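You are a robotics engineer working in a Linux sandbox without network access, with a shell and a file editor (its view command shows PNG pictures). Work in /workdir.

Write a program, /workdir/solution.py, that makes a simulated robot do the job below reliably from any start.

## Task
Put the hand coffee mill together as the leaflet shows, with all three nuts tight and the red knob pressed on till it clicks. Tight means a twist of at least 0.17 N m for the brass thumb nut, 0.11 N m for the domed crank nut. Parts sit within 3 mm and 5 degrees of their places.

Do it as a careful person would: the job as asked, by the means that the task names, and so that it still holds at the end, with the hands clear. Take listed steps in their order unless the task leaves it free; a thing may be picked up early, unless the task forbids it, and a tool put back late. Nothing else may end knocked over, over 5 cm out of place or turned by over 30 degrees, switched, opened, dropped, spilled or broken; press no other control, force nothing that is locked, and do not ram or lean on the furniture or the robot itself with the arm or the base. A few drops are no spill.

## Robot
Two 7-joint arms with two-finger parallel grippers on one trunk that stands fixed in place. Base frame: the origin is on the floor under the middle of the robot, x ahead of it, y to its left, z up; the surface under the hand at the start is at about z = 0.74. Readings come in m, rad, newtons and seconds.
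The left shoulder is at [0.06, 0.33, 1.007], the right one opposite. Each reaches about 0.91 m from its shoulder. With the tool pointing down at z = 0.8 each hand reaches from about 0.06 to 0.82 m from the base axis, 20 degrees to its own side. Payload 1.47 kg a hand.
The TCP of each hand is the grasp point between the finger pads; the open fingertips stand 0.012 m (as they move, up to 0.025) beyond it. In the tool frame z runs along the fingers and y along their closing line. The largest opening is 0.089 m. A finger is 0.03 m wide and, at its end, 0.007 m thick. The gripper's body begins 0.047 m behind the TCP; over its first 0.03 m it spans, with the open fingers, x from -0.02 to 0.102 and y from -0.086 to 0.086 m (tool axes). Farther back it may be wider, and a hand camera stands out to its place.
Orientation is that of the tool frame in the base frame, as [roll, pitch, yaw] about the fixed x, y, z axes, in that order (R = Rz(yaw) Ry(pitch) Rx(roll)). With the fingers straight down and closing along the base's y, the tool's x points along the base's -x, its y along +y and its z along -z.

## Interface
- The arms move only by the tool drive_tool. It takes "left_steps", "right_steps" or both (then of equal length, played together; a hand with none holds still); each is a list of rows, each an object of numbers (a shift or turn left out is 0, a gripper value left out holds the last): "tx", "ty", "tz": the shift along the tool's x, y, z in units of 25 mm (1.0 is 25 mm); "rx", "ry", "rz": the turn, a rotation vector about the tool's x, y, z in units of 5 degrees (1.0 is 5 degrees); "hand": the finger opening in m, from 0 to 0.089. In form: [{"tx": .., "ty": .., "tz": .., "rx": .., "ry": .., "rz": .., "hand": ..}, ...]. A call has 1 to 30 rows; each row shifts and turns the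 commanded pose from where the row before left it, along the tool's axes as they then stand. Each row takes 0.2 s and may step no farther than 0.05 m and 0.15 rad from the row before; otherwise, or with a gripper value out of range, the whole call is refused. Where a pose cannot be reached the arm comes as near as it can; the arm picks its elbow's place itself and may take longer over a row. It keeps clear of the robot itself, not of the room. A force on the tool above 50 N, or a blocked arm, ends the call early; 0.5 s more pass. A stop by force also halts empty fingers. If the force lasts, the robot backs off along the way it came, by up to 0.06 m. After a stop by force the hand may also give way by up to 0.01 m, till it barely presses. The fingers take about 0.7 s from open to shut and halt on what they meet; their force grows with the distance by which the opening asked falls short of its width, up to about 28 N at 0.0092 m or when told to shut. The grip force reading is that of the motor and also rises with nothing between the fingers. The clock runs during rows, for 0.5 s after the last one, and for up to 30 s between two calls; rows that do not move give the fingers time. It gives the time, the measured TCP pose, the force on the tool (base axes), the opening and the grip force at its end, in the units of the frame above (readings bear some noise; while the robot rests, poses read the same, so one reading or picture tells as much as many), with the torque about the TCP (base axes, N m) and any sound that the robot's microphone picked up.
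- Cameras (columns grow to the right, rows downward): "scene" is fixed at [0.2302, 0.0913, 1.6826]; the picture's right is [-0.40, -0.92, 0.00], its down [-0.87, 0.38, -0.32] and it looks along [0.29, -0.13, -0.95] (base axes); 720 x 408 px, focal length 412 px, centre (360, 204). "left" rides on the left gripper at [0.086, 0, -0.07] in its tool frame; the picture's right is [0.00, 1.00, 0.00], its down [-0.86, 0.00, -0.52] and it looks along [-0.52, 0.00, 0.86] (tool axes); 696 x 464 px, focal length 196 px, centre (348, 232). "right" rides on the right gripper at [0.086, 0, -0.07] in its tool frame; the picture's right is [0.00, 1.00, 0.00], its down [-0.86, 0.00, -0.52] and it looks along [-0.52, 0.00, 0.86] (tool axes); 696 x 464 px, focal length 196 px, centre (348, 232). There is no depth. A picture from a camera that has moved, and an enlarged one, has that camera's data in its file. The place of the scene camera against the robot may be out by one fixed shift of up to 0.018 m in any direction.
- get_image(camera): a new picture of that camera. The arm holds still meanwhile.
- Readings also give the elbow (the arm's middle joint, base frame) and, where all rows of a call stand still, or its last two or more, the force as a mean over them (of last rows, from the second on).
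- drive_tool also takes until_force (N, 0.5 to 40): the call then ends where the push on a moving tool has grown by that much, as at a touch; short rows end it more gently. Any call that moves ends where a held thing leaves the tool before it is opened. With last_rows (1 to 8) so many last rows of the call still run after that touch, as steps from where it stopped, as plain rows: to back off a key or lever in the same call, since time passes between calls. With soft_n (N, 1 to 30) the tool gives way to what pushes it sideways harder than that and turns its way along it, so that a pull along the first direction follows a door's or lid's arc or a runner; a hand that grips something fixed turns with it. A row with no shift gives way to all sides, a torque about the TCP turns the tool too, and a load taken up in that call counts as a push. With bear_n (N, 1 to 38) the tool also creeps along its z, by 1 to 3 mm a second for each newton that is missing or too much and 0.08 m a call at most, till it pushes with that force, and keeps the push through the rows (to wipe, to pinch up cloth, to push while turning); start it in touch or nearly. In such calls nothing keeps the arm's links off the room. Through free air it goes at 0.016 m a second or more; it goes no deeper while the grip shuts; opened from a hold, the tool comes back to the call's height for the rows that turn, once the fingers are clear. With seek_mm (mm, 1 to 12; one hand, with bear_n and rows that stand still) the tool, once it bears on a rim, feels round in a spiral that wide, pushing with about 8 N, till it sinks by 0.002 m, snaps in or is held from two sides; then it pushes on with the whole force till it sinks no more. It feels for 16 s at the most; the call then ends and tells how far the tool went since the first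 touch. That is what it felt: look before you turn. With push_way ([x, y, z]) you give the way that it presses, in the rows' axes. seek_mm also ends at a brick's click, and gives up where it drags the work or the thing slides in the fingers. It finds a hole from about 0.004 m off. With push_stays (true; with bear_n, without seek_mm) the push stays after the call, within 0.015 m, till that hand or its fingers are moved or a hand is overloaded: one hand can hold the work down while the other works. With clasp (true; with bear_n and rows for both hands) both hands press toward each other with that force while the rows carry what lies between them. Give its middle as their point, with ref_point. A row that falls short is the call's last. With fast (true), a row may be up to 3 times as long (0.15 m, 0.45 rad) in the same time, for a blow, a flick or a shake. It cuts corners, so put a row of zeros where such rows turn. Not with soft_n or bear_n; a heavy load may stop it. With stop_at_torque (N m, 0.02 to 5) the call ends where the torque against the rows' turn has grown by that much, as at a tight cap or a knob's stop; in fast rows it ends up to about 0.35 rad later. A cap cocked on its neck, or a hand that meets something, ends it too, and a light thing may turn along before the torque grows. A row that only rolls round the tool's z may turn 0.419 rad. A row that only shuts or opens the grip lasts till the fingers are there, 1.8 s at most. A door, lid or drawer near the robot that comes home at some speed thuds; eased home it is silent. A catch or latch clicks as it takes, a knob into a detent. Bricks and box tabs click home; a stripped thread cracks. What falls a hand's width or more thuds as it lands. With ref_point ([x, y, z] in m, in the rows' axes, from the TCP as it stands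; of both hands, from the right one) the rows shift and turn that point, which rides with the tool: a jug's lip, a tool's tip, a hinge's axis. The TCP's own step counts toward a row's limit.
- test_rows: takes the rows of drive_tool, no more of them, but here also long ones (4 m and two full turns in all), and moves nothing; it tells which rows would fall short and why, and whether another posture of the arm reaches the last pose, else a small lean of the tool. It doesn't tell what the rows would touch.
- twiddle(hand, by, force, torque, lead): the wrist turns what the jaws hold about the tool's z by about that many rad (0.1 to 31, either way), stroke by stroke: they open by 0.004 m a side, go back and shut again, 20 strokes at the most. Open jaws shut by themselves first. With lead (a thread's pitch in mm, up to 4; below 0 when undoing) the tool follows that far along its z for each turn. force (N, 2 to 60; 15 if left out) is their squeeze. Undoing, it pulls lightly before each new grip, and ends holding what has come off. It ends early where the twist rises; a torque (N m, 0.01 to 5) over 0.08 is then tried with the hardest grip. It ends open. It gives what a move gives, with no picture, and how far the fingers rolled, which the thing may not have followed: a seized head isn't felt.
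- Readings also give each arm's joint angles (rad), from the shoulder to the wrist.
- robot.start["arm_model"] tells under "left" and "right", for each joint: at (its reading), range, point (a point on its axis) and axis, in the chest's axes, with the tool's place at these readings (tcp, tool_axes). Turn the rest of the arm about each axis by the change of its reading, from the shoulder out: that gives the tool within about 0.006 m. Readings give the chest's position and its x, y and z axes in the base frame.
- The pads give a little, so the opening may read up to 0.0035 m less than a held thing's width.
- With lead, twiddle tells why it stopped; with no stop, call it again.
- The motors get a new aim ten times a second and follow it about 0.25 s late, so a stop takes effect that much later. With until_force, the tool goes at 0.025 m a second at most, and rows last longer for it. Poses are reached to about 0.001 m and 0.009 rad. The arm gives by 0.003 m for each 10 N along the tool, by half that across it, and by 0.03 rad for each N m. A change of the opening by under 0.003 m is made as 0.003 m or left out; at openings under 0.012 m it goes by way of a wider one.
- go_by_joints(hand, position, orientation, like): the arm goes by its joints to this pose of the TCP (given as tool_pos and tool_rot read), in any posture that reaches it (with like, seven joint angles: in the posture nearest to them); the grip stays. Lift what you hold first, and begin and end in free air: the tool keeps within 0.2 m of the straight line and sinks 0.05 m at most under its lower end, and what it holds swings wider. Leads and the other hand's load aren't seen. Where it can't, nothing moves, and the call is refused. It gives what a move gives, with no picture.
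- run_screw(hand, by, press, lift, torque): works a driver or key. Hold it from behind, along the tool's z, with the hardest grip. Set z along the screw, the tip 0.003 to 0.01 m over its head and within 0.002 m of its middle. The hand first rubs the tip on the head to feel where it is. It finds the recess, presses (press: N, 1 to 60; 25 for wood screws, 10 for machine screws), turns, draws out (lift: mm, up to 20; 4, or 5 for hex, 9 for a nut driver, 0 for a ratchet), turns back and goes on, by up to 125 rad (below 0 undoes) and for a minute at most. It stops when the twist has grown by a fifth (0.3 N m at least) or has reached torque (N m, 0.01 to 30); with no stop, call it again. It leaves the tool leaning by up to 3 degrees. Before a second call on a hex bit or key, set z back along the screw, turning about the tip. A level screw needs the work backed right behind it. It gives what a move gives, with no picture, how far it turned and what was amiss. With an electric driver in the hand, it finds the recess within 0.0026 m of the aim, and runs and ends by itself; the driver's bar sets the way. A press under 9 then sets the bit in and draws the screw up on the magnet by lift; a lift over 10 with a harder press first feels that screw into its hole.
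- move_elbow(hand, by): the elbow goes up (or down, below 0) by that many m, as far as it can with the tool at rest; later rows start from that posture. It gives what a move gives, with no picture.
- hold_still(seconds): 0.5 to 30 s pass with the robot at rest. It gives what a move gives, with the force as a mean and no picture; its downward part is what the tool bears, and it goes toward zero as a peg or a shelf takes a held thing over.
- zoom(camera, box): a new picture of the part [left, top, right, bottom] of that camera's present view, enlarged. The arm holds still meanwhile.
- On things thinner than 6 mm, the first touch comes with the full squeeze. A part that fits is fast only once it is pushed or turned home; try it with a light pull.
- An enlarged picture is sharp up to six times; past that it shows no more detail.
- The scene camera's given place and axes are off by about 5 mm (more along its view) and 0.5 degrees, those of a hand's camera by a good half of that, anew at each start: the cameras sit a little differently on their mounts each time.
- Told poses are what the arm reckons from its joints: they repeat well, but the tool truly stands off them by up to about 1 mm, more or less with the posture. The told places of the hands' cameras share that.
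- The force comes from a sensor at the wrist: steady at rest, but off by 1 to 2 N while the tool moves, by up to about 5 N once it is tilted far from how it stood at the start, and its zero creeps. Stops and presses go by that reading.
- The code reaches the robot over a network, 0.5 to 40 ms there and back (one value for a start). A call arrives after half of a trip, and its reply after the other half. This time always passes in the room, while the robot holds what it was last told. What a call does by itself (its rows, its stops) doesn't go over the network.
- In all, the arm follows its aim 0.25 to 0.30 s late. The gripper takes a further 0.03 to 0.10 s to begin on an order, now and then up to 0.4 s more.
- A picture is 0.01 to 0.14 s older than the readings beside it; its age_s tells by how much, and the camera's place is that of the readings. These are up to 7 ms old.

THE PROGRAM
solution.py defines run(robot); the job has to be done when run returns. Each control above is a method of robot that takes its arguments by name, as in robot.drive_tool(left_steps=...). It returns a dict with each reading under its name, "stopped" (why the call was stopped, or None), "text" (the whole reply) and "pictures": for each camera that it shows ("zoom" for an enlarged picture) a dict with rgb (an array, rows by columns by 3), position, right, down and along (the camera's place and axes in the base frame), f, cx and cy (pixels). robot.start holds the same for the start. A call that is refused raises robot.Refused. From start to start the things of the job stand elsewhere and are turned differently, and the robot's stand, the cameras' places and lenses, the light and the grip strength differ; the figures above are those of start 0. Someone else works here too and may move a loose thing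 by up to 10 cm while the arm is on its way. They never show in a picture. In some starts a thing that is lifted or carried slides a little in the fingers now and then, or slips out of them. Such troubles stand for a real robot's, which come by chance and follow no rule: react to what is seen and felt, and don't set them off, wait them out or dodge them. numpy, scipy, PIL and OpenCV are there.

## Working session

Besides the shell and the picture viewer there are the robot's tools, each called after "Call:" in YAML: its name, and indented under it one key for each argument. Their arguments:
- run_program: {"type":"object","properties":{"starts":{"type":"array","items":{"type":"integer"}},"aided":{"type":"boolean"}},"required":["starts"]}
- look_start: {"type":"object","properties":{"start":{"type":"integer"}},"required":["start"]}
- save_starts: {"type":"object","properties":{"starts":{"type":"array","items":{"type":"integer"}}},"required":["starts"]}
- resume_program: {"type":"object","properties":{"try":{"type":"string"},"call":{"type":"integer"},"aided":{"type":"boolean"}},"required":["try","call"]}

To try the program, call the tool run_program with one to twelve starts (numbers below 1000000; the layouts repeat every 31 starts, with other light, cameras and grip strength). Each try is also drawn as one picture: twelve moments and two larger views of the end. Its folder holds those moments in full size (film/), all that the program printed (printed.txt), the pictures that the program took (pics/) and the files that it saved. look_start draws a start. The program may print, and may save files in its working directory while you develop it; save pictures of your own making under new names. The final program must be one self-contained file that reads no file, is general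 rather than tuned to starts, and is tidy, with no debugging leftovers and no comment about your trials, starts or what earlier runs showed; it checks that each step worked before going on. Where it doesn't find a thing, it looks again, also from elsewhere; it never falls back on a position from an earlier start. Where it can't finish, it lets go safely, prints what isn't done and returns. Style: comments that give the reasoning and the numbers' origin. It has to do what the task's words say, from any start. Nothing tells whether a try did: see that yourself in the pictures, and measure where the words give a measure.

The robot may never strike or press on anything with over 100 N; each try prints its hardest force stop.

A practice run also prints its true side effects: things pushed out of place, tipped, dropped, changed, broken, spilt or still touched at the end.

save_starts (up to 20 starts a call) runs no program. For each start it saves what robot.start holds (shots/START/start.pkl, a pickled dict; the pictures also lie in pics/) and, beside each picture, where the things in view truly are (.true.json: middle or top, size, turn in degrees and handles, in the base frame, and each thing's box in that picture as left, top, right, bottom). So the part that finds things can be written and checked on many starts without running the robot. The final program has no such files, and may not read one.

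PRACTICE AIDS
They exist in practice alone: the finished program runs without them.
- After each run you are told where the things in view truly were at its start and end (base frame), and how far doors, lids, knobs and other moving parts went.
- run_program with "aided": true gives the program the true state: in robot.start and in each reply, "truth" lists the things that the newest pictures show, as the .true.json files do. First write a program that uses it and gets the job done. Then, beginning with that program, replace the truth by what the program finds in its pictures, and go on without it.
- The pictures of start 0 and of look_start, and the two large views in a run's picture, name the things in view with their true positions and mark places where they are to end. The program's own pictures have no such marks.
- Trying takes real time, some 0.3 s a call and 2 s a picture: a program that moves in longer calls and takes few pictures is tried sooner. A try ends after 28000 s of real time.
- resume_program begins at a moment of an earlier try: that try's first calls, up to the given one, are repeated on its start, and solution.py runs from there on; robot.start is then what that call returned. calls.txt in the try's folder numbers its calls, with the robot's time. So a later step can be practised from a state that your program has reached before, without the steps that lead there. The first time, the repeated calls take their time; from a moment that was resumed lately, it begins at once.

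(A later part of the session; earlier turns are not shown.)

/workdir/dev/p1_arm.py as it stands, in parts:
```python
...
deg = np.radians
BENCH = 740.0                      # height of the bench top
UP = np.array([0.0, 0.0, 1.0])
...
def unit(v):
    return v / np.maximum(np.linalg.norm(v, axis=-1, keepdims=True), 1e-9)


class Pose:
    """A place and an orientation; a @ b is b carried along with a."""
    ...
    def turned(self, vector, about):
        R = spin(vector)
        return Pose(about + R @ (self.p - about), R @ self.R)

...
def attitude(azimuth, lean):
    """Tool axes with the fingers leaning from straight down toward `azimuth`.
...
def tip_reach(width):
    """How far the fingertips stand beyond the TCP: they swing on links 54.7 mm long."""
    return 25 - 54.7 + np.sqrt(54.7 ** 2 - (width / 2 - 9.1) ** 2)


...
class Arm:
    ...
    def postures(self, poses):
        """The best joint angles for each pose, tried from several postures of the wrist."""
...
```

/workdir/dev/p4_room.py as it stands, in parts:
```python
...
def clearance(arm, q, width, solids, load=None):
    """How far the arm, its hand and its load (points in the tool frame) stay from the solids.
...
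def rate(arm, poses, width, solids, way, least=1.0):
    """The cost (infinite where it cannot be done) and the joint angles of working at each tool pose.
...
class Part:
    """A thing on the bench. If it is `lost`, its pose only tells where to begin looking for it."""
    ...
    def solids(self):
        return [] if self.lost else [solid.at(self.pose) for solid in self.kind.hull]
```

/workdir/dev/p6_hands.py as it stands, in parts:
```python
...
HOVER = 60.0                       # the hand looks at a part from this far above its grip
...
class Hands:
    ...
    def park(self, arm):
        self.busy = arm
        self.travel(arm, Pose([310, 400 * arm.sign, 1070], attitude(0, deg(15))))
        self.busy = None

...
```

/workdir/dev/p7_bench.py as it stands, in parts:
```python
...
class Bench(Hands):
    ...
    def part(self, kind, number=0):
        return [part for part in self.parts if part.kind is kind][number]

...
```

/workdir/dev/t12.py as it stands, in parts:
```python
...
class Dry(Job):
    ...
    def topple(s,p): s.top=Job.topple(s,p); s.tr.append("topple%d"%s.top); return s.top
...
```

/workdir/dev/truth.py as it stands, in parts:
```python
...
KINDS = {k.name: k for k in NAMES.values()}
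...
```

```bash
cd /workdir; cat dev/dbg.py dev/truth.py dev/x9.py dev/lg.sh
```

```text
# ---------------------------------------------------------------- development only
import pickle, time, os
np.set_printoptions(suppress=True, precision=2, linewidth=170)
_LOG = None
_N = [0]
def log(*a):
    global _LOG
    if _LOG is None: _LOG = open('log.txt', 'w')
    print(*a, file=_LOG, flush=True)
def overlay(view, items, gain=1.4):
    im = cv2.convertScaleAbs(view.rgb[..., ::-1], alpha=gain)
    for k, (shape, pose) in enumerate(items):
        for u in view.project(edges_in(view, shape, pose)[0]):
            cv2.circle(im, (int(u[0] * 16), int(u[1] * 16)), 14, ((0, 255, 0), (255, 0, 255), (255, 255, 0))[k % 3], -1, cv2.LINE_AA, 4)
    return im
def show(tag, view, *items):
    _N[0] += 1
    os.makedirs('ov', exist_ok=True)
    cv2.imwrite(f'ov/{_N[0]:03d}_{tag}.jpg', overlay(view, items), [1, 90])
    d = {k: v for k, v in view.__dict__.items() if k not in ('log', 'tool', 'eye', 'screens')}; d['screens_'] = [(x.half, x.pose.p, x.pose.R, x.rounded) for x in view.screens if isinstance(x, Solid)]
    pickle.dump((d, (view.tool.p, view.tool.R), (view.eye.p, view.eye.R), [(p.p, p.R) for s, p in items]), open(f'ov/{_N[0]:03d}_{tag}.pkl', 'wb'))
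def load_view(f):
    d, tool, eye, poses = pickle.load(open(f, 'rb'))
    v = View.__new__(View); v.__dict__.update(d); v.tool = Pose(*tool); v.eye = Pose(*eye); v.screens = [Solid(-h, h, r, Pose(p, R)) for h, p, R, r in d.get('screens_', [])]
    v.log = cv2.GaussianBlur(np.log(v.rgb.astype(np.float32) + 12), (0, 0), 0.9)
    return v, [Pose(*p) for p in poses]
class Spy:
    """counts calls and logs the replies"""
    def __init__(s, robot, n=0): s.r = robot; s.start = s.start0 = robot.start; s.Refused = robot.Refused; s.n = n; s.t0 = time.time(); s.clock = 0; s.seen = []; s.limit = 5400
    def __getattr__(s, name):
        f = getattr(s.r, name)
        def call(**kw):
            if time.time() - s.t0 > s.limit: log('TIME OUT'); raise SystemExit
            r = f(**kw); s.n += 1; s.last = r
            side = kw.get('hand') or ('left' if 'left_steps' in kw else 'right')
            if 'clock' in r and name not in ('zoom', 'get_image', 'test_rows'):
                s.clock = r['clock']
                extra = [l for l in r['text'].split('\n') if not l.startswith(('left_', 'right_', 'clock', 'chest', 'left joints', 'right joints'))]
                opts = {k: (v if isinstance(v, bool) else np.round(v, 2).tolist()) for k, v in kw.items() if not k.endswith('steps') and k not in ('position', 'orientation', 'like', 'hand')}
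                rows = kw.get(side + '_steps', [])
                log(f"   #{s.n} t{r['clock']} {side[0]} {name[:5]} {len(rows)} {opts or ''} p{np.array(r[side + '_tool_pos']) * 1000} F{r[side + '_contact_force']} M{r[side + '_moment']} w{r[side + '_width'] * 1000:.1f}", *[e[:int(os.environ.get('W', 400))].replace('the force on the tool changed by as much as was asked; the commanded pose now lies on the row\'s line, as far along as the tool got', 'TOUCH') for e in extra])
            for t in r.get('truth') or []:
                if t['name'] in NAMES or t['name'] == 'coffee mill box':
                    c = np.array(t['centre']) * 1000; old = [o for o in s.seen if o[0] == t['name']]
                    o = min(old, key=lambda o: np.linalg.norm(o[1] - c), default=None)
                    if o is None or np.linalg.norm(o[1] - c) > 1.8 or (t['name'] in ('crank arm', 'coffee mill box') and abs(o[2] - t['yaw']) > 1.5):
                        if o is not None and (np.linalg.norm(o[1] - c) < 20 or t['name'] != 'brass thumb nut'): s.seen = [x for x in s.seen if x is not o]
                        s.seen.append((t['name'], c, t['yaw'])); log('   T', t['name'], c, t['yaw'], np.array(t.get('size', [0])) * 1000)
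            return r
        return call


NAMES = {'grounds drawer': drawer, 'ring burr': ring, 'burr spindle': spindle, 'bean hopper': hopper, 'white bearing bush': bush, 'wooden hopper cover': cover,
         'brass spacer collar': collar, 'crank arm': crank, 'brass thumb nut': thumb_nut, 'domed crank nut': domed_nut, 'red crank knob': knob}
KINDS = {k.name: k for k in NAMES.values()}
def true_part(t):
    k = NAMES[t['name']]; c = np.array(t['centre']) * 1000; yaw = deg(t['yaw'])
    if k is drawer: yaw += np.pi / 2; return Part(k, Pose([*(c - 32.5 * heading(yaw))[:2], BENCH], yawed(yaw)))
    if k is crank: return Part(k, Pose([*(c - 38.55 * heading(yaw))[:2], BENCH], yawed(yaw)))
    if k is hopper: yaw += np.pi / 4
    if k is knob: return Part(k, Pose(c + 19 * heading(yaw), yawed(yaw) @ spin([0, -np.pi / 2, 0])))
    return Part(k, Pose([c[0], c[1], BENCH + 12 * (k is spindle)], yawed(yaw)))
def from_truth(job, things):
    job.parts = [true_part(t) for t in things if t['name'] in NAMES]
    b = [t for t in things if t['name'] == 'coffee mill box'][0]
    job.mill = Pose([b['centre'][0] * 1000 + 10, b['centre'][1] * 1000, BENCH])
KINDS[rest.name] = rest
def save(job, step):
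    P = lambda p: p and (p.p, p.R)
    ix = lambda a: a and job.arms.index(a)
    d = dict(n=job.robot.n, step=step, start={k: v for k, v in job.robot.start0.items() if k != 'pictures'}, mill=P(job.mill), room=P(job.room),
             parts=[(p.kind.name, P(p.pose), P(p.seat), p.lost) for p in job.parts], busy=ix(job.busy), helper=ix(job.helper),
             arms=[(P(a.camera), a.load and job.parts.index(a.load), P(a.held), P(a.aim), a.wood) for a in job.arms])
    pickle.dump(d, open(f'state_{job.robot.n}.pkl', 'wb')); log('==', job.steps()[step][0], 'call', job.robot.n, 'clock', job.robot.clock, 'real %.0f cpu %.0f' % (time.time() - job.robot.t0, time.process_time()))
    if LAST is not None and step > LAST: raise SystemExit
def restore(cls, robot, f, now=None):
    d = pickle.load(open(f, 'rb')); P = lambda p: p and Pose(*p)
    spy = Spy(robot, d['n']); now = robot.start; spy.start = spy.start0 = d['start']
    job = cls(spy); job.mill = P(d['mill']); job.room = P(d['room'])
    for name, pose, fitted, lost in d['parts']:
        job.parts.append(Part(KINDS[name], P(pose), lost)); job.parts[-1].seat = P(fitted)
    job.helper = None if d.get('helper') is None else job.arms[d['helper']]
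    job.busy = None if d['busy'] is None else job.arms[d['busy']]
    for a, (cam, load, held, aim, wood) in zip(job.arms, d['arms']):
        a.camera = P(cam); a.load = None if load is None else job.parts[load]; a.held = P(held); a.read(now); a.aim = P(aim); a.wood = wood
    return job, d['step']
RESUME = LAST = None
def begin(robot):
    if RESUME:
        import glob
        # several states may be given: the one whose arms stand as the robot's do is taken
        here = np.r_[robot.start['left_tool_pos'], robot.start['right_tool_pos']] * 1000
        fs = [f for r in RESUME.split() for f in glob.glob('/workdir/runs/' + r)]
        f = min(fs, key=lambda f: np.abs(np.concatenate([a[3][0] for a in pickle.load(open(f, 'rb'))['arms']]) - here).sum())
        return restore(Job, robot, f)
    return Job(Spy(robot)), 0
names = {v: k for k, v in NAMES.items()}
def truth_of(spy, name, near):
    ts = [t for t in spy.last.get('truth') or [] if t['name'] == name]
    return min(ts, key=lambda t: np.linalg.norm(np.array(t['centre']) * 1000 - near), default=None)
def tightness(job, part):
    seat = part.pose.p + 2 * UP
    arm, hold, bearings, q = job.stroke(part, seat); at = lambda b: Pose(seat, yawed(b)) @ hold
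    job.travel(arm, at(bearings[0]) + 25 * UP, q); arm.grip(34); arm.move(at(bearings[0]), step=4, until_force=5)
    def yaws():
        ts = [truth_of(job.robot, n, seat) for n in [names[part.kind], 'coffee mill box'] + ['burr spindle', 'crank arm'] * (part.kind is domed_nut)]
        return [t and t['yaw'] for t in ts]
    def centre():
        view = arm.look(seat - 2 * UP + part.kind.middle, 25); pose, support = fit([view], part.kind.shape, Pose(seat - 2 * UP), [2, 2, 2, 0, 0, 0], search=5)
        if support > SURE: seat[:2] = pose.p[:2]
    def slow(thr):
        bs = np.arange(bearings[0], bearings[-1], -deg(1.5))[:20]
        arm.move(at(bs[0])); arm.grip(0); m0 = arm.moment[2]
        arm.drive([at(b) for b in bs], stop_at_torque=thr); stopped = 'torque grew' in (arm.stopped or '')
        log('TIGHT', part.kind.name, 'thr', thr, 'STOP' if stopped else 'none', 'hand %.0f' % np.degrees(wrap((arm.tool @ hold.inverse()).yaw - bs[0])), 'M %.2f' % (arm.moment[2] - m0), yaws())
        arm.grip(30); return stopped
    log('TIGHT', part.kind.name, 'begin', yaws())
    for thr in ((0.1, 0.15, 0.2, 0.25, 0.3) if part.kind is thumb_nut else (0.07, 0.11, 0.15, 0.19, 0.23)): slow(thr)
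    if CURVE and part.kind is thumb_nut:
        y0 = yaws()[0]; bs = np.linspace(bearings[0] - min(deg(40), bearings[0] - bearings[-1]), bearings[0], 8)
        for _ in range(6):
            arm.move(at(bs[0])); arm.grip(0); arm.drive([at(b) for b in bs]); log('TIGHT undo', yaws()); arm.grip(30); centre()
            if abs(wrap(deg(yaws()[0] - y0))) > deg(60): break
        for thr in (0.06, 0.1, 0.14, 0.18, 0.22, 0.26):
            for _ in range(3):
                if slow(thr): break
            centre()
    arm.grip(34); arm.move(arm.aim + 40 * UP, step=10)
SEATS = {drawer: (Pose([-87, 0, 13]), np.array([-74, 0, 5.]))}
for k, x, y, z, w, d in [(ring,0,0,73,0,13),(spindle,0,0,56,0,41),(hopper,0,0,85,-45,99),(thumb_nut,-49.4,49.4,96.5,0,7),(bush,0,0,126,0,58),(cover,0,0,135,0,49),(collar,0,0,149,0,35),(crank,0,0,159.5,-50,25),(domed_nut,0,0,179,0,6),(knob,0,-80,169.5,0,26)]:
    SEATS[k] = (Pose([x, y, z], yawed(deg(w))), (d + 9) * UP)
def throw(job, arm, mode, rng):
    part = arm.load; kind = part.kind
    for _ in range(12):
        while True:
            at = np.array([rng.uniform(-200, 30), rng.uniform(-150, 150), 0])
            if 85 < np.linalg.norm(at) < (130 if mode == 'near' else 230): break
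        R = {'over': spin([rng.choice([-1, 1]) * deg(rng.uniform(118, 140)), 0, 0]), 'roll': spin([rng.choice([-1, 1]) * np.pi / 2, 0, 0]), 'tip': spin([0, rng.choice([-1, 1]) * np.pi / 2, 0])}.get(mode, spin(rng.normal(0, 0.35, 3)))
        for z in ((30, 50, 80, 110, 140, 170, 210, 250) if mode != 'fly' else (rng.uniform(120, 200),)):
            tools = [Pose(job.mill.outward(at + z * UP), yawed(y) @ R) @ Pose(-kind.middle) @ arm.held.inverse() for y in deg(np.arange(0, 360, 20))]
            if min(x.distance((tools[0] @ arm.held).p) for x in job.things(part)) < 0: continue
            cost, q = rate(arm, tools, arm.grasp.opening + 6, job.solids(arm, part) + [Solid((0, -900, 0), (1200, 900, BENCH))], 0 * UP, 8)
            for k in np.argsort(cost)[:3]:
                skin = (tools[k] @ arm.held).outward(kind.skin)
                if np.isfinite(cost[k]) and skin[:, 2].min() > BENCH + 8 and min(x.distance(skin).min() for x in job.things(part)) > 6:
                    try: job.travel(arm, tools[k], q[k])
                    except Trouble:
                        if not arm.load: return
                        continue
                    arm.load = None; part.pose, part.lost = arm.tool @ arm.held, True
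                    arm.grip(arm.grasp.opening + 6)
                    if abs(arm.tool.R[2, 1]) > 0.5: arm.drive([arm.aim - 40 * arm.aim.R[:, 2]] ); arm.grip(WIDE_OPEN); arm.move(arm.aim.turned(0.7 * unit(np.cross(UP, arm.aim.R[:, 2])), arm.aim.p) + 60 * UP)
                    arm.read(job.robot.hold_still(seconds=2)); return
    job.set_down(arm, job.spots(part))
def drops(robot, cases):
    spy = Spy(robot); spy.limit = LIMIT; job = Job(spy); job.survey(); save(job, 1)
    rng = np.random.default_rng(int(abs(robot.start['left_tool_pos'][0]) * 1e6 + abs(job.mill.p[0]) * 100) % 100000)
    for kind, mode in cases:
        if time.time() - spy.t0 > LIMIT - 400: break
        part = job.part(kind); seat, way = SEATS[kind]
        if part.lost: continue
        try:
            plan = job.plan(part, [part.pose], HOVER * UP, kind.grasps[:1])
            if not plan: continue
            throw(job, job.pick(part, *plan), mode, rng)
        except Trouble as e: log('TROUBLE throwing', e)
        n0 = spy.n; log('CASE', kind.name, mode, 'from', job.mill.inward(part.middle).round())
        for troubles in range(3):
            try:
                job.recover(); save(job, 1)
                if not troubles: log('LIES', kind.name, job.mill.inward(part.middle).round(), 'tilt %.0f' % np.degrees(part.pose.tilt))
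                arm = job.fetch(part, kind.alike(job.mill @ seat), way)
                job.set_down(arm, job.spots(part, tilt=0) if kind is not knob else job.spots(part))
                log('DONE', kind.name, mode, 'calls', spy.n - n0); break
            except Exception as e:
                log('TROUBLE', e, '' if isinstance(e, Trouble) else 'CRASH ' + __import__('traceback').format_exc())
                if 'not to be seen' in str(e): break
        else: log('FAILED', kind.name, mode)
        if part.lost: job.parts.remove(part); cases[:] = [c if c[0] is not kind else (knob, 'fly') for c in cases]
normal = run
def run(robot):
    global CURVE
    gap = lambda n: sum(np.abs(np.subtract(pickle.load(open(f'/workdir/shots/{n}/start.pkl', 'rb'))['start' if 0 else k], robot.start[k])).sum() for k in ('left_tool_pos', 'right_tool_pos'))
    n = min(PLAN, key=gap); log('start', n, gap(n))
    if isinstance(PLAN[n], list): return drops(robot, PLAN[n])
    CURVE = PLAN[n]; screw = Job.screw
    def tested(job, part, *a):
        screw(job, part, *a)
        try: tightness(job, part)
        except Exception: log('CRASH in test', __import__('traceback').format_exc())
    if CURVE is not None: Job.screw = tested
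    normal(robot)
#!/bin/bash
# lg.sh run_start 'from-regex' lines [v] : log excerpt; v keeps the calls
f=/workdir/runs/$1/log.txt
awk -v p="$2" '$0 ~ p {f=1} f' $f | if [ -z "$4" ]; then grep -v "^   #"; else cat; fi | head -n $3 | sed -E 's/ +/ /g; s/\[ /[/g; s/ \]/]/g; s/np.float64//g' | cut -c1-${W:-150}
```

```bash
cd /workdir; grep -h 'left the tool' runs/0{4,5}*_start*/log.txt | sed -E 's/ +/ /g' | awk '{for(i=1;i<=NF;i++) if($i ~ /^w[0-9]/) printf "%s ", $i} END {print ""}'; grep -h -m1 'left the tool' runs/051_start157/log.txt | cut -c1-400; grep -n 'SURE =' dev/p*.py; W=220 dev/lg.sh 051_start156 '^CASE crank' 42 v
```

```text
w0.0 w0.0 w0.0 w0.0 w0.0 w0.0 w0.0 w0.0 w0.0 w0.0 w0.0 w0.0 w38.9 w0.0 w0.0 w0.0 w0.0 w0.0 w0.0 w0.0 w0.0 w20.4 w0.0 w0.0 w11.6 w0.0 w36.0 
   #47 t79.6 l drive 5  p[435.2  90.5 832.1] F[0.2, -0.6, -0.3] M[0.11, 0.0, 0.05] w0.0 stopped in row 5 (left hand): the held thing left the tool; the commanded pose is now the measured one
dev/p5_find.py:5:SURE = 0.3                         # share of a shape's edges that must show; bare bench gives half of that
CASE crank roll from [-133. 141. 110.]
 #59 t105.3 l drive 12 {'until_force': 10} p[531.6 144.4 963.8] F[0.2, 0.4, 0.3] M[-0.07, 0.04, -0.02] w88.8
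 #60 t110.4 l go_by 0 p[520.6 -34.9 1046.3] F[0.2, 0.4, 0.0] M[-0.04, 0.01, -0.04] w88.8
mill? [721.09 18.02 740.] 0.2 match 0.75 sup 0.80
 #63 t113.3 l go_by 0 p[546.9 157.3 966.3] F[0.2, 0.3, 0.5] M[-0.02, 0.07, -0.02] w88.8
 #64 t114.8 l drive 1 p[546.9 158.9 966.2] F[0.1, -0.1, 0.1] M[0.03, 0.01, 0.0] w88.8
search crank 0.42 [544. 166. 752.] 0.42 [652. 1. 837.] 0.37 [561. 157. 754.] 0.37 [556. 134. 754.]
 #66 t122.8 l go_by 0 p[505.1 155. 900.] F[0.2, 0.2, 0.3] M[-0.03, 0.05, -0.03] w88.8
 #68 t126.5 l go_by 0 p[422.7 307.1 900.3] F[0.1, 0.2, -0.4] M[-0.02, -0.02, -0.02] w88.8
 #70 t129.9 l go_by 0 p[354.9 165.3 900.6] F[0.3, 0.3, 0.1] M[-0.03, 0.05, -0.04] w88.8
identify 90:250/0.54 89:231/0.56 90:96/0.36 97:90/0.43
inspect crank [553.39 152.26 751.76] tilt 90 sup 0.54 colour 0.98
== lead the drawer into its slot call 71 clock 129.9 real 417 cpu 114
LIES crank [-167. 135. 12.] tilt 90
plan crank inf None
plan crank inf None
drag crank [50. 0. 0.] [555.89 147.94 860.44]
 #72 t163.1 l go_by 0 p[605.9 148.5 920.1] F[0.0, 0.1, -0.6] M[-0.04, -0.02, 0.01] w88.8
 #73 t164.4 l drive 1 p[605.8 148.5 920.4] F[0.2, 0.0, -0.4] M[-0.01, 0.02, 0.0] w0.0
 #74 t167.8 l drive 14 {'until_force': 4} p[556.3 147.4 873.] F[0.5, 0.2, 0.0] M[-0.02, 0.05, -0.02] w0.0
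 #75 t172.4 l drive 20 {'until_force': 2} p[556.2 147.8 832.4] F[0.5, 0.1, -0.4] M[-0.04, 0.05, -0.02] w0.0
 #76 t176.9 l drive 20 {'bear_n': 4, 'push_way': [-0.34, 0.0, 0.94]} p[606.7 148. 794.1] F[0.4, 0.4, -0.3] M[-0.06, 0.05, -0.02] w0.0
 #77 t178.7 l drive 6 p[606. 148.6 853.8] F[-0.1, 0.3, -0.6] M[-0.05, -0.02, -0.01] w0.0
 #78 t181.8 l go_by 0 p[563.3 152.4 966.1] F[0.3, 0.2, -0.2] M[-0.01, 0.03, -0.02] w0.0
 #79 t183.2 l drive 1 p[564. 152.3 966.1] F[0.4, 0.2, -0.1] M[-0.01, 0.05, -0.03] w88.3
search crank 0.47 [554. 152. 752.] 0.39 [724. 98. 752.] 0.38 [561. 157. 754.] 0.37 [732. 99. 752.]
 #81 t190.7 l go_by 0 p[515.5 141.8 900.4] F[1.0, 0.0, 0.3] M[0.0, 0.17, 0.01] w88.3
 #83 t193.5 l go_by 0 p[429.6 283.8 900.4] F[0.3, 0.2, 0.1] M[-0.01, 0.05, -0.03] w88.3
 #85 t196.1 l go_by 0 p[364. 152.5 900.5] F[0.6, 0.3, 0.1] M[-0.03, 0.1, -0.03] w88.3
identify 89:260/0.59 90:220/0.51 93:196/0.54 90:180/0.48
inspect crank [553.71 151.4 751.81] tilt 89 sup 0.59 colour 0.99
plan crank inf None
plan crank inf None
drag crank [50. 0. 0.] [556.2 147.07 860.49]
 #87 t229.4 l go_by 0 p[606.2 146.9 920.7] F[0.0, 0.2, -0.3] M[-0.03, 0.0, 0.0] w88.3
 #88 t230.7 l drive 1 p[606.2 146.9 920.8] F[0.2, -0.1, -0.3] M[0.0, 0.03, 0.0] w0.0
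 #89 t234.1 l drive 14 {'until_force': 4} p[555.8 147. 872.3] F[0.3, 0.1, -0.3] M[-0.02, 0.05, -0.01] w0.0
 #90 t238.6 l drive 20 {'until_force': 2} p[555.5 147.5 831.5] F[0.4, 0.0, -0.3] M[-0.01, 0.06, -0.01] w0.0
 #91 t243.2 l drive 20 {'bear_n': 4, 'push_way': [-0.34, 0.0, 0.94]} p[606.1 147.9 794.5] F[0.2, -0.1, -0.4] M[-0.01, 0.03, -0.01] w0.0
 #92 t244.9 l drive 6 p[605.7 148.2 854.4] F[0.0, 0.2, -0.6] M[-0.05, 0.01, -0.01] w0.0
 #93 t248.0 l go_by 0 p[564.3 151.6 966.9] F[0.7, 0.5, -0.1] M[-0.05, 0.09, -0.05] w0.0
 #94 t249.8 l drive 1 p[564.3 151.6 966.9] F[0.8, 0.5, -0.1] M[-0.06, 0.1, -0.05] w88.8
```

```bash
cd /workdir; for f in $(grep -l 'left the tool' runs/0{4,5}*_start*/log.txt); do grep -H -A3 -E 'w(38.9|20.4|11.6|36.0) .*left the tool' $f | sed -E 's/ +/ /g; s/runs\///; s/\/log.txt//' | cut -c1-190; done; cat dev/t12.py; ls runs/051_start156 runs/051_start159 runs/051_start157
```

```text
046_start94: #69 t145.8 r drive 1 p[549.3 15.2 855.3] F[0.6, -0.4, -0.5] M[0.07, 0.05, 0.01] w38.9 stopped in row 1 (right hand): the held thing left the tool; the commanded pose is now the 
046_start94- T grounds drawer [596. 13. 766.] -89.0 [ 65. 111. 39.]
046_start94- #70 t148.9 r drive 13 {'until_force': 4} p[549.5 15.3 804.2] F[0.7, 0.3, -0.6] M[-0.02, 0.04, -0.04] w0.0 stopped in row 13 (right hand): TOUCH
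046_start94-TROUBLE lead the drawer into its slot the drawer slipped out of the fingers
051_start155: #49 t84.3 r drive 5 p[526.5 128.1 832.5] F[0.1, -0.4, 0.1] M[0.05, 0.02, 0.01] w20.4 stopped in row 5 (right hand): the held thing left the tool; the commanded pose is now the 
051_start155- T grounds drawer [555. 121. 759.] -101.0 [ 65. 111. 39.]
051_start155-gauge drawer [ 8.26 0.06 -9.34] [ -0.51 -175.27 -6.42] sup [0.19 0.28 0.3 0.28] SLID
051_start155-TROUBLE lead the drawer into its slot the drawer sits badly in the fingers 
051_start157: #68 t143.3 l drive 5 p[431.8 85.7 832.2] F[0.1, -1.3, -0.8] M[0.22, -0.04, 0.06] w11.6 stopped in row 5 (left hand): the held thing left the tool; the commanded pose is now the
051_start157- T grounds drawer [448. 118. 759.] -28.0 [ 65. 111. 39.]
051_start157-gauge drawer [ 6.24 -0.26 -5.25] [ 0.35 -62.94 8.67] sup [0.14 0.23 0.28 0.24] SLID
051_start157-TROUBLE the drawer sits badly in the fingers 
051_start159: #49 t82.8 r drive 5 p[675.2 -79.4 854.1] F[-0.4, -1.1, 0.8] M[0.14, 0.02, 0.08] w36.0 stopped in row 5 (right hand): the held thing left the tool; the commanded pose is now the
051_start159- T bean hopper [679. -50. 765.] -47.0 [118. 118. 50.]
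051_start159-gauge hopper [ 0.11 -0.06 -0.64] [ -0. 0. -15.28] sup [0.16 0.22 0.22 0.18] 
051_start159-TROUBLE throwing the hopper sits badly in the fingers
# offline dry run of fetch for fallen parts
from off import *
import off, lay, traceback
off.log=lambda *a:None
def swing(a,goal,q): a.tool=a.aim=goal; a.q=q
def drive(a,poses,hand=None,**o):
    q,m=a.solve([poses[-1]],[a.q]); a.tool=a.aim=poses[-1]; a.q=q[0]; a.stopped=None
    if hand is not None: a.width=hand
Arm.swing=swing; Arm.drive=drive
class Dry(Job):
    def examine(s,arm,part,pose,reaches,swap): return None,pose,1
    def gauge(s,arm): pass
    def close_on(s,part,arm,grasp):
        arm.width=grasp.width; part.lost,arm.load,arm.grasp,arm.held=False,part,grasp,arm.tool.inverse()@part.pose
    def pick(s,part,arm,grasp,hold,planned,q):
        s.travel(arm,planned@hold+HOVER*UP,q); arm.move(planned@hold); part.pose=planned; s.close_on(part,arm,grasp); arm.move(arm.aim+HOVER*UP); s.tr.append(f'pick:{part.kind.name[:4]}{grasp.width:.0f}'); return arm
    def search_all(s):
        for p in s.parts:
            if p.lost:
                t=p.pose.tilt; R=p.pose.R
                if t<0.6 or s.top: R=yawed(p.pose.yaw)
                elif t<2.2 and p.kind.folds>2: R=spin(unit(np.cross(UP,R[:,2]))*(np.pi/2-t))@R
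                s.top=False; p.pose=p.kind.resting(R)+p.middle*[1,1,0]; p.lost=False; rest_on(s,p)
    def topple(s,p): s.top=Job.topple(s,p); s.tr.append("topple%d"%s.top); return s.top
    def drag(s,p): s.tr.append('drag'); Job.drag(s,p)
    def hand_over(s,g): s.tr.append('HAND'); return Job.hand_over(s,g)
def rest_on(job,p):
    for dz in (0,PLATE,LID):
        q=p.pose+dz*UP
        if min(x.distance(q.outward(p.kind.skin)+0.6*UP).min() for x in job.things(p))>0.3: p.pose=q; return True
    return False
seats={drawer:(Pose([-87,0,13]),np.array([-74,0,5.]))}
for k,x,y,z,w,d in [(ring,0,0,73,0,13),(spindle,0,0,56,0,41),(hopper,0,0,85,-45,99),(thumb_nut,-49.4,49.4,96.5,0,7),(bush,0,0,126,0,58),(cover,0,0,135,0,49),(collar,0,0,149,0,35),(crank,0,0,159.5,-50,25),(domed_nut,0,0,179,0,6),(knob,0,-80,169.5,0,26)]:
    seats[k]=(Pose([x,y,z],yawed(deg(w))),(d+9)*UP)
def case(seed,names):
    rng=np.random.default_rng(seed); s=[0,1,2,3,4,6,7,8][seed%8]
    T=lay.things(s); job=Dry(Fake(s)); job.mill=job.room=Pose([*lay.boxpos(T),BENCH]); job.parts=[true_part(t) for t in T if t['name'] in NAMES]
    job.parts.append(Part(rest,job.part(spindle).pose-12*UP)); job.tr=[]; job.top=False
    kind=[k for k in seats if k.name[:4]==names[seed%len(names)]][0]
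    for k,(seat,_) in seats.items():
        if k is kind: break
        for n,p in enumerate([p for p in job.parts if p.kind is k]): job.settle(p,Pose([-63,0,11.5]) if k is drawer else Pose(seat.p*[1-2*n,1-2*n,1],yawed(deg(-90)) if k is crank else seat.R))
    p=job.part(kind); st=[x for x in kind.stances if not 0.1<abs(x.R[2,2])<0.97 and not 0.1<x.tilt<1]
    for a in job.arms: job.park(a)
    while True:
        x=st[rng.integers(len(st))]; p.pose=Pose(job.mill.p*[1,1,0]+[rng.uniform(-220,90),rng.uniform(-170,170),0],yawed(rng.uniform(0,7)))@x
        if rest_on(job,p) and (p.pose.outward(kind.skin)[:,2].min()<BENCH+5 or job.over_mill(p.middle+0.8*(p.middle-job.mill.p)*0)): break
    where=job.mill.inward(p.middle).round(); tilt=np.degrees(p.pose.tilt); t0=time.time()
    try: job.fetch(p,kind.alike(job.mill@seats[kind][0]),seats[kind][1]); r='ok'
    except Trouble as e: r='FAIL '+str(e)
    except Exception: r='CRASH '+traceback.format_exc()[-400:]
    print(seed,kind.name[:6],where,'tilt %.0f'%tilt,' '.join(job.tr),r,'%.0fs'%(time.time()-t0),flush=True); return job
if __name__=='__main__':
    for seed in range(int(sys.argv[1]),int(sys.argv[2])): case(seed,sys.argv[3].split(','))
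runs/051_start156:
calls.txt
film
film.png
log.txt
ov
pics
printed.txt
solution.py
state_210.pkl
state_39.pkl
state_71.pkl

runs/051_start157:
calls.txt
film
film.png
log.txt
ov
pics
printed.txt
solution.py
state_136.pkl
state_205.pkl
state_319.pkl
state_39.pkl
state_60.pkl
state_83.pkl

runs/051_start159:
calls.txt
film
film.png
log.txt
ov
pics
printed.txt
solution.py
state_159.pkl
state_284.pkl
state_39.pkl
state_65.pkl
```

```bash
cd /workdir/dev; cat off.py; cat > t14.py <<'EOF'
from t12 import *
import pickle
def load(f):
    d=pickle.load(open('/workdir/runs/'+f,'rb')); P=lambda p: p and Pose(*p)
    class R: start=d['start']
    job=Dry(R); job.mill=P(d['mill']); job.room=P(d['room']); job.tr=[]; job.top=False
    for name,pose,fitted,lost in d['parts']:
        job.parts.append(Part(KINDS[name],P(pose),lost)); job.parts[-1].seat=P(fitted)
    for a in job.arms: job.park(a)
    return job
if __name__=='__main__':
    for f in ('051_start156/state_71.pkl','051_start159/state_284.pkl'):
        job=load(f); p=job.part(crank); print(p.pose.p,p.pose.R, p.lying, p.pose.tilt)
        for o in job.parts:
            if np.linalg.norm(o.middle-p.middle)<130: print(o.kind.name,o.middle-p.middle)
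        print(job.topple(p))
        slab, way = p.solids()[0], unit(-p.pose.R[:, 2] * [1, 1, 0])
        tips, width = slab.pose.p + (slab.half[1] - 10) * UP, 2 * slab.half[2] + 10
        foot, turn = np.r_[(slab.pose.p + slab.half[2] * way)[:2], BENCH], deg(45) * np.cross(UP, way)
        turns = [attitude(np.arctan2(way[1], way[0]) + side, lean) for side in deg([90, -90]) for lean in deg([0, 20, 40])]
        ends = [Pose(tips - tip_reach(width) * R[:, 2], R).turned(turn, foot) + 6 * UP for R in turns]
        for arm in job.arms:
            print(arm.side, rate(arm,ends,width,job.solids(arm,p),HOVER*UP)[0], arm.postures(ends)[1], clearance(arm,arm.postures(ends)[0],width,job.solids(arm,p)), clearance(arm,arm.postures(ends)[0],width,[]))
EOF
python3 t14.py
```

```text
import sys,glob,json
sys.path.insert(0,'/workdir/dev')
exec(''.join(open(f).read() for f in sorted(glob.glob('/workdir/dev/p[1-9]_*.py'))+['/workdir/dev/dbg.py','/workdir/dev/truth.py']))
import lay
log=print
class Fake:
    Refused=KeyError
    def __init__(s,n): s.start=pickle.load(open(f'/workdir/shots/{n}/start.pkl','rb'))
def rim(view, pose, r, z, at=(0,0), reach=1.2, quiet=False, arc=None):
    """circle fit in the plane z of the part frame"""
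    c=np.array([at[0],at[1],z],float); a=np.linspace(0,2*np.pi,120,endpoint=False)
    for rc in np.geomspace(reach,0.25,8):
        d=np.c_[np.cos(a),np.sin(a),0*a]; P=pose.outward(c+r*d); T=np.c_[-np.sin(a),np.cos(a),0*a]@pose.R.T
        ok=view.shows(P); sc=view.f/view.eye.inward(P)[:,2].mean()
        uv,n=view.normals(P,T); off,st=view.nearest_edges(uv,n,max(rc*sc,1.5))
        J=np.array([((view.project(P+1e-3*m)-uv)*n).sum(1)*1e3/sc for m in (pose.R[:,0],pose.R[:,1],d@pose.R.T)]).T
        x=robust_step(J,off/sc,ok*(st>0.015)*1.0,rc/2.5,np.zeros(3),[5,5,5]); c[:2]+=x[:2]; r+=x[2]
    e=pose.inward(view.eye.p)-c
    if not quiet: print(f'  z{z} r {r:.2f} centre {c[:2]} eye {e} inl {np.mean(ok*(st>0.015)*(abs(off/sc)<.12)):.2f}')
    return c,r,e
def V(run,n): return load_view(glob.glob(f'/workdir/runs/{run}_*/ov/{n:03d}_*.pkl')[0] if isinstance(run,str) else glob.glob(f'/workdir/runs/{run:03d}_*/ov/{n:03d}_*.pkl')[0])
def crop(view,c,half,size=400,items=(),gain=1.4):
    u=view.project(np.array(c,float)); sc=view.f/view.eye.inward(np.array(c,float))[2]; k=size/(2*half*sc)
    M=np.array([[k,0,size/2-k*u[0]],[0,k,size/2-k*u[1]]]); im=cv2.warpAffine(cv2.convertScaleAbs(view.rgb[...,::-1],alpha=gain),M,(size,size),flags=cv2.INTER_CUBIC)
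    for j,(sh,p) in enumerate(items):
        for w in view.project(edges_in(view,sh,p)[0]):
            w=M@[*w,1]; cv2.circle(im,(int(w[0]*16),int(w[1]*16)),16,((0,255,0),(255,0,255))[j%2],-1,cv2.LINE_AA,4)
    return im
def sheet(ims,cols,f='/tmp/m1.png'):
    ims=ims+[ims[0]*0]*(-len(ims)%cols); cv2.imwrite(f,np.vstack([np.hstack(ims[i:i+cols]) for i in range(0,len(ims),cols)]))
def tri(views, pose, r, z, at=(0,0), reach=1.0):
    A=[];b=[];R=[]
    for v in views:
        c,rr,e=rim(v,pose,r,z,at,reach,True); d=unit(e); M=np.eye(3)-np.outer(d,d); A.append(M); b.append(M@c); R.append((rr,e[2]))
    x=np.linalg.lstsq(np.vstack(A),np.concatenate(b),rcond=None)[0]
    print('  tri',x,'r',np.array([rr*(1-(x[2]-z)/h) for rr,h in R]),'res',np.array([np.linalg.norm(M@x-y) for M,y in zip(A,b)])); return x
def V2(run,n):
    """start-0 view of the old runs with the parallax-corrected camera"""
    v,P=V(run,n); T=pickle.load(open('/workdir/dev/camtruth.pkl','rb'))
    side='left' if v.tool.inward(v.eye.p)[0]<85 else 'right'
    old=v.eye; v.eye=v.tool@Pose(*T[0,side])
    return v,[Pose(p.p+(lambda q:(lambda d:v.eye.p+d*(q[2]-v.eye.p[2])/d[2]-q)(v.eye.R@old.inward(q)))(p.p+20*UP),p.R) for p in P]
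def offline(f):
    d=pickle.load(open(f,'rb')); r=Fake(0); r.start=d['start']; job,step=restore(Job,r,f)
    for a in job.arms:
        a.tool=a.aim; a.q=a.postures([a.aim])[0][0]
    return job
[546.77 192.92 751.76] [[ 0.48 -0.   -0.88]
 [-0.88 -0.   -0.48]
 [-0.    1.   -0.  ]] True 1.5707963268537568
drawer [84.82 46.71  7.24]
thumb nut [  6.27 -55.84  -2.26]
thumb nut [-110.05  -50.23   -2.26]
collar [-33.59  47.94  -6.76]
crank [0. 0. 0.]
False
left [inf inf inf inf inf inf] [0.07 0.   0.   0.07 0.1  0.12] [ -8.53 -17.54 -11.03  -8.53  -0.91 -23.22] [40. 40. 40. 40. 40. 40.]
right [inf inf inf inf inf inf] [0. 0. 0. 0. 0. 0.] [  6.27  -7.61 -18.12   8.69  -1.09 -15.66] [ 40.    -7.61 -18.12  40.    40.    -7.81]
[ 485.55 -149.54  751.85] [[ 0.22  0.01  0.98]
 [ 0.98  0.02 -0.22]
 [-0.02  1.   -0.  ]] True 1.572751199794005
ring burr [-78.71  -1.16   0.87]
thumb nut [-32.63  82.84  -1.63]
crank [0. 0. 0.]
knob [14.51 17.38  2.15]
TrueTraceback (most recent call last):
  File "/workdir/dev/t14.py", line 17, in <module>
    slab, way = p.solids()[0], unit(-p.pose.R[:, 2] * [1, 1, 0])
                ~~~~~~~~~~^^^
IndexError: list index out of range
```

```bash
cd /workdir; W=170 dev/lg.sh 051_start159 '^CASE crank' 24; echo; W=200 dev/lg.sh 051_start158 '^CASE domed' 16;  grep -A14 -m1 'max() iterable' runs/051_start158/log.txt | cut -c1-160 | tail -8; grep -B4 -m1 'did not get to' runs/051_start158/log.txt | sed -E 's/ +/ /g' | cut -c1-330
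```

```text
CASE crank over from [-65. -126. 210.]
mill? [719.54 63.53 740.] -0.2 match 0.64 sup 0.78
search crank 0.41 [659. 32. 837.] 0.35 [742. -18. 752.] 0.35 [729. -20. 752.] 0.35 [693. -13. 837.]
identify 90:87/0.40 166:30/0.34 94:15/0.32 2:3/0.30
inspect crank [659.98 32.36 817.97] tilt 90 sup 0.40 colour 0.90
identify 168:-64/0.17 168:-75/0.16 90:-106/0.14 163:-115/0.15
inspect crank [663.91 -61.17 762.19] tilt 168 sup 0.17 colour 0.36
search crank 0.44 [496. -113. 754.] 0.37 [505. -116. 753.] 0.34 [681. -23. 752.] 0.28 [836. -138. 752.]
search crank 0.35 [645. 70. 837.] 0.32 [646. 67. 837.] 0.29 [822. -164. 752.] 0.27 [637. 209. 754.]
search crank 0.47 [929. -145. 752.] 0.44 [929. -145. 752.] 0.44 [901. -142. 752.] 0.43 [951. -144. 752.]
search crank 0.36 [778. 58. 837.] 0.35 [803. 47. 752.] 0.34 [778. 64. 837.] 0.33 [802. 74. 752.]
search crank 0.47 [502. -118. 753.] 0.45 [489. -112. 752.] 0.37 [668. -9. 752.] 0.34 [499. -118. 752.]
search crank 0.34 [486. -106. 752.] 0.26 [631. 50. 752.] 0.25 [493. -104. 752.] 0.25 [631. 83. 752.]
search crank 0.43 [698. 144. 752.] 0.37 [711. 136. 752.] 0.36 [720. 145. 752.] 0.35 [719. 149. 752.]
search crank 0.48 [752. 302. 752.] 0.45 [753. 302. 752.] 0.41 [847. 233. 752.] 0.39 [845. 488. 752.]
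search crank 0.33 [630. 100. 752.] 0.30 [669. 148. 752.] 0.30 [594. 301. 752.] 0.29 [658. 301. 752.]
identify 91:34/0.34 119:2/0.30 91:-2/0.30 90:-29/0.23
inspect crank [755.14 302.53 751.89] tilt 91 sup 0.34 colour 0.72
identify 90:235/0.64 90:169/0.50 173:44/0.37 13:43/0.36
inspect crank [507.18 -114.49 751.13] tilt 90 sup 0.64 colour 0.99
== lead the drawer into its slot call 284 clock 758.8 real 1675 cpu 494
LIES crank [-212. -179. 11.] tilt 90
 T crank arm [483. -109. 752.] 77.0 [102. 25. 27.]
 T crank arm [486. -110. 751.] 75.0 [102. 25. 27.]

CASE domed nut tip from [-167. -31. 250.]
mill? [669.03 64.51 740.] -0.1 match 0.67 sup 0.78
search domed nut 0.44 [526. -142. 751.] 0.40 [535. -147. 751.] 0.40 [525. -151. 751.] 0.40 [529. -140. 752.]
identify 18:18/0.19 34:16/0.22 153:11/0.32 57:10/0.34
inspect domed nut [529.58 -148.35 753.7] tilt 18 sup 0.19 colour 0.99
identify 0:-94/0.02 90:-100/0.03 25:-101/0.03 25:-104/0.02
inspect domed nut [505.62 32.95 751.5] tilt 0 sup 0.02 colour 0.00
search domed nut 0.51 [529. -142. 751.] 0.41 [596. 28. 752.] 0.41 [533. -150. 751.] 0.40 [529. -142. 751.]
search domed nut 0.44 [521. -142. 751.] 0.40 [528. -149. 751.] 0.40 [520. -143. 751.] 0.39 [529. -150. 752.]
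search domed nut
search domed nut 0.48 [529. -149. 751.] 0.47 [596. 36. 752.] 0.38 [595. 35. 752.] 0.37 [596. 37. 751.]
search domed nut 0.46 [594. 28. 751.] 0.43 [595. 26. 751.] 0.41 [518. -153. 751.] 0.40 [520. -154. 751.]
search domed nut 0.51 [597. 19. 751.] 0.36 [598. 9. 751.] 0.35 [596. 21. 752.] 0.25 [599. 10. 752.]
identify 1:166/0.73 1:166/0.73 1:164/0.72 167:78/0.42
inspect domed nut [593.6 28.85 763.5] tilt 0 sup 0.73 colour 0.71
== lead the drawer into its slot call 337 clock 765.0 real 1598 cpu 359
  File "solution.py", line 1594, in search_all
    self.search(part)
    ~~~~~~~~~~~^^^^^^
  File "solution.py", line 1579, in search
    pose, support = self.inspect(part, point)
                    ~~~~~~~~~~~~^^^^^^^^^^^^^
  File "solution.py", line 1525, in inspect
    pose, support = identify(views, kind, point, part.pose)
 #122 t244.3 r go_by 0 p[ 204.2 -129.6 864.3] F[0.6, -0.6, 0.3] M[0.09, 0.07, 0.03] w88.3
REFUSED it found no way there; nothing moved
 #124 t249.0 r drive 21 p[111.6 167.1 909.4] F[0.6, 0.3, 0.3] M[-0.01, 0.07, 0.05] w88.3 right hand out of reach, approached as far as the arm can: row 19 (row 19: the arm would meet the other arm; short by 0.01 m and 0.035 rad)
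 #125 t249.9 r move_ 0 {'by': 0.2} p[111.8 167.2 909.7] F[0.4, 0.3, 0.2] M[0.0, 0.05, 0.03] w88.3 right hand out of reach, approached as far as the arm can: row 1
TROUBLE the right arm did not get to [ 86. 181. 905.] 
```

```bash
cd /workdir/dev; cat p5_find.py
```

```text
# ---------------------------------------------------------------- finding things on the bench

SURE = 0.3                         # share of a shape's edges that must show; bare bench gives half of that


class Chart:
    """A picture taken from above, laid flat at any height, in which shapes are sought by their edges."""

    def __init__(self, view, around=None):
        self.view, self.fields = view, {}
        h, w = view.rgb.shape[:2]
        rays = np.c_[(np.array([[0, 0], [w, 0], [0, h], [w, h]]) - view.centre) / view.f, np.ones(4)] @ view.eye.R.T
        corners = view.eye.p + rays * (BENCH - view.eye.p[2]) / np.minimum(rays[:, 2:], -0.5)
        if around is not None:
            corners = around + [[-150], [150]]
        self.low, self.high = corners.min(0)[:2], corners.max(0)[:2]

    def field(self, z, pitch):
        """The edge field of the level plane at height z: columns along x, rows along y."""
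        if (z, pitch) not in self.fields:
            view = self.view
            lens = np.array([[view.f, 0, view.centre[0]], [0, view.f, view.centre[1]], [0, 0, 1]])
            warp = lens @ view.eye.R.T @ np.array([[pitch, 0, 0], [0, pitch, 0], [*self.low, z] - view.eye.p]).T
            flat = cv2.warpPerspective(view.log, warp, ((self.high - self.low) / pitch).astype(int),
                                       flags=cv2.INTER_LINEAR | cv2.WARP_INVERSE_MAP, borderMode=cv2.BORDER_REPLICATE)
            self.fields[z, pitch] = edge_field(flat, 0.7, 0.05)
        return self.fields[z, pitch]

    def matches(self, kind, stance, turns):
        """Scores and poses, best first, where the kind's edges match; `stance` is turned by up to `turns`."""
        points, tangents = visible_edges(kind.shape, stance.inward(stance.outward(kind.middle) + 400 * UP))
        points, tangents = stance.outward(points), tangents @ stance.R.T
        keep = np.flatnonzero(np.abs(tangents[:, 2]) < 0.7)
        keep = keep[::len(keep) // 80 + 1]
        points, slopes = points[keep], np.arctan2(tangents[keep, 1], tangents[keep, 0])
        pitch = 2.0 if kind.radius > 45 else 1.1
        radius = np.hypot(*points[:, :2].T).max() / pitch
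        rim = int(radius) + 2
        w, h = ((self.high - self.low) / pitch).astype(int) - 2 * rim
        best, best_yaw = np.zeros((2, h, w), np.float32)
        for yaw in np.arange(-turns, turns + 1e-6, 1.6 / radius):       # the outermost edge moves by 1.6 cells a step
            cells = np.round((points @ yawed(yaw).T)[:, :2] / pitch).astype(int) + rim
            score = np.zeros_like(best)
            for (i, j), z, angle in zip(cells, points[:, 2], 2 * (slopes + yaw) + np.pi):
                for channel, weight in zip(self.field(3 * round(z / 3), pitch), (np.cos(angle), np.sin(angle))):
                    cv2.scaleAdd(channel[j:j + h, i:i + w], weight / len(points), score, score)
            best_yaw[score > best] = yaw
            best = np.maximum(best, score)
        peaks = np.argwhere((best == cv2.dilate(best, np.ones((7, 7)))) & (best > 0.2))
        for j, i in sorted(peaks, key=lambda peak: -best[tuple(peak)]):
            yield best[j, i], Pose([*(self.low + (np.array([i, j]) + rim) * pitch), 0], yawed(best_yaw[j, i])) @ stance

    def sightings(self, kind, stance, free):
        """Score (0 to 1), kind and pose for the likeliest places of a kind, among those that `free` allows.

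        A place counts by its edge match, by its colour, and by how much of the shape fits there.
        """
        turns = np.pi / kind.folds if kind.folds <= 2 else np.pi * (abs(stance.R[2, 2]) < 0.7)
        found = []
        for match, pose in self.matches(kind, stance, turns):
            middle = pose.outward(kind.middle)
            colour = likeness(self.view, kind, pose) if free(middle) else 0
            if colour > 0.3:
                tries = [pose, pose.turned(np.pi * UP, middle)] if turns > 3 else [pose]     # the ends may be swapped
                pose, support = max((fit([self.view], kind.shape, pose, [3, 3, 0, 0, 0, 0.1 * (turns > 0)], first=2.5,
                                         pivot=kind.middle) for pose in tries), key=lambda result: result[1])
                found.append((colour * np.sqrt(match * support), kind, pose))
            if len(found) == 5 or found and match < 0.7 * found[0][0]:
                break
        return found


def likeness(view, kind, pose):
    """How well the colour at this pose suits the kind, from 0 to 1. Shadows make brightness a weak sign."""
    points = pose.outward(kind.flesh)
    seen = view.shows(points)
    if seen.mean() < 0.6:
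        return 0.0
    return np.exp(-np.square((view.tint(points[seen]) - view.wood - kind.tint) / [0.25, 0.3, 1.1]).sum())


def assign(sightings, kinds):
    """The poses of the wanted kinds (None where one is not seen), such that no place is used twice."""
    places, table = [], []
    for score, kind, pose in sorted(sightings, key=lambda sighting: -sighting[0]):
        middle = pose.outward(kind.middle)[:2]
        k = next((k for k, place in enumerate(places) if np.linalg.norm(place - middle) < 15), len(places))
        if k == len(places):
            places.append(middle)
            table.append({})
        table[k][kind] = max(table[k].get(kind, (0, None)), (score, pose), key=lambda entry: entry[0])
    scores = np.array([[row.get(kind, (0,))[0] for row in table] for kind in kinds]).reshape(len(kinds), -1)
    poses = [None] * len(kinds)
    for i, k in zip(*linear_sum_assignment(-scores)):
        if scores[i, k] > 0.28:
            poses[i] = table[k][kinds[i]][1]
        log("found", kinds[i].name, table[k].get(kinds[i], (0, Pose([0, 0, 0])))[1].p, np.sort(scores[i])[::-1][:3], scores[i, k])  # DEV
    return poses


def identify(views, kind, point, guess):
    """The pose of a fallen part near `point`, from a picture from above and others from the sides, and its support.

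    Each stance is laid on the first picture, slid along that line of sight to suit the others, and fitted
    to all. The pose wins that has the most agreeing edges beyond those that agree by chance.
    """
    top, tries = views[0], []
    if np.linalg.norm(guess.outward(kind.middle) - point) < 12:
        tries.append((fit(views, kind.shape, guess, [1, 1, 3, 0.03, 0.03, 0.1], pivot=kind.middle, first=2.5)[0], 0.04))
    for stance in kind.stances:
        yaws = np.arange(0, 2 * np.pi / (kind.folds if abs(stance.R[2, 2]) > 0.999 else 1), max(3 / kind.radius, 0.06))
        height = stance.outward(kind.middle)[2]
        on_bench, starts = point[2] < height + 18, []
        poses = [Pose([*point[:2], height if on_bench else point[2]], yawed(yaw) @ stance.R) @ Pose(-kind.middle) for yaw in yaws]
        for _, pose in slide_search(top, kind.shape, poses, np.eye(3)[:2], 16)[:-1]:
            if len(starts) < 3 and all(np.trace(pose.R @ other.R.T) < 2.7 for other in starts):      # 30 degrees apart
                starts.append(pose)
        for pose in starts:
            if on_bench:           # lying flat on the bench is likelier than leaning on something
                tries.append((fit(views, kind.shape, pose, [3, 3, 0, 0, 0, 0.15], pivot=kind.middle, first=2.5)[0], 0.04))
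            shifts = np.arange(-30, 30, 0.5)[:, None] * unit(top.eye.p - pose.outward(kind.middle))
            sides = [(view, *edges_in(view, kind.shape, pose)) for view in views[1:]]
            pose += shifts[np.argmax(sum(len(p) * matcher(view, pose, 1.5)(p, t, shifts) for view, p, t in sides if len(p)))]
            for first in (0.9, 0.55):
                pose, _ = fit(views, kind.shape, pose, [3, 3, 3, 0.2, 0.2, 0.2], pivot=kind.middle, first=first * kind.radius ** 0.5)
            tries.append((pose, 0))
    results = []
    for pose, bonus in tries:      # the cameras disagree a little, so each picture gets its own small shift
        counts = np.array([len(edges_in(view, kind.shape, pose)[0]) for view in views])
        supports = np.array([fit([view], kind.shape, pose, [0.5, 0.5, 0.5, 0, 0, 0], first=0.8)[1] for view in views])
        results.append(((supports - SURE + bonus) @ counts, pose, supports @ counts / max(counts.sum(), 200)))
    log("identify", *["%.0f:%.0f/%.2f" % (np.degrees(p.tilt), w, s) for w, p, s in sorted(results, key=lambda r: -r[0])[:4]])  # DEV
    _, pose, support = max(results, key=lambda result: result[0])
    if pose.tilt < 0.05:
        pose = Pose(pose.outward(kind.middle), yawed(pose.yaw)) @ Pose(-kind.middle)
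    height = pose.outward(kind.skin)[:, 2].min() - BENCH
    return pose - height * (height < 4) * UP, support
```

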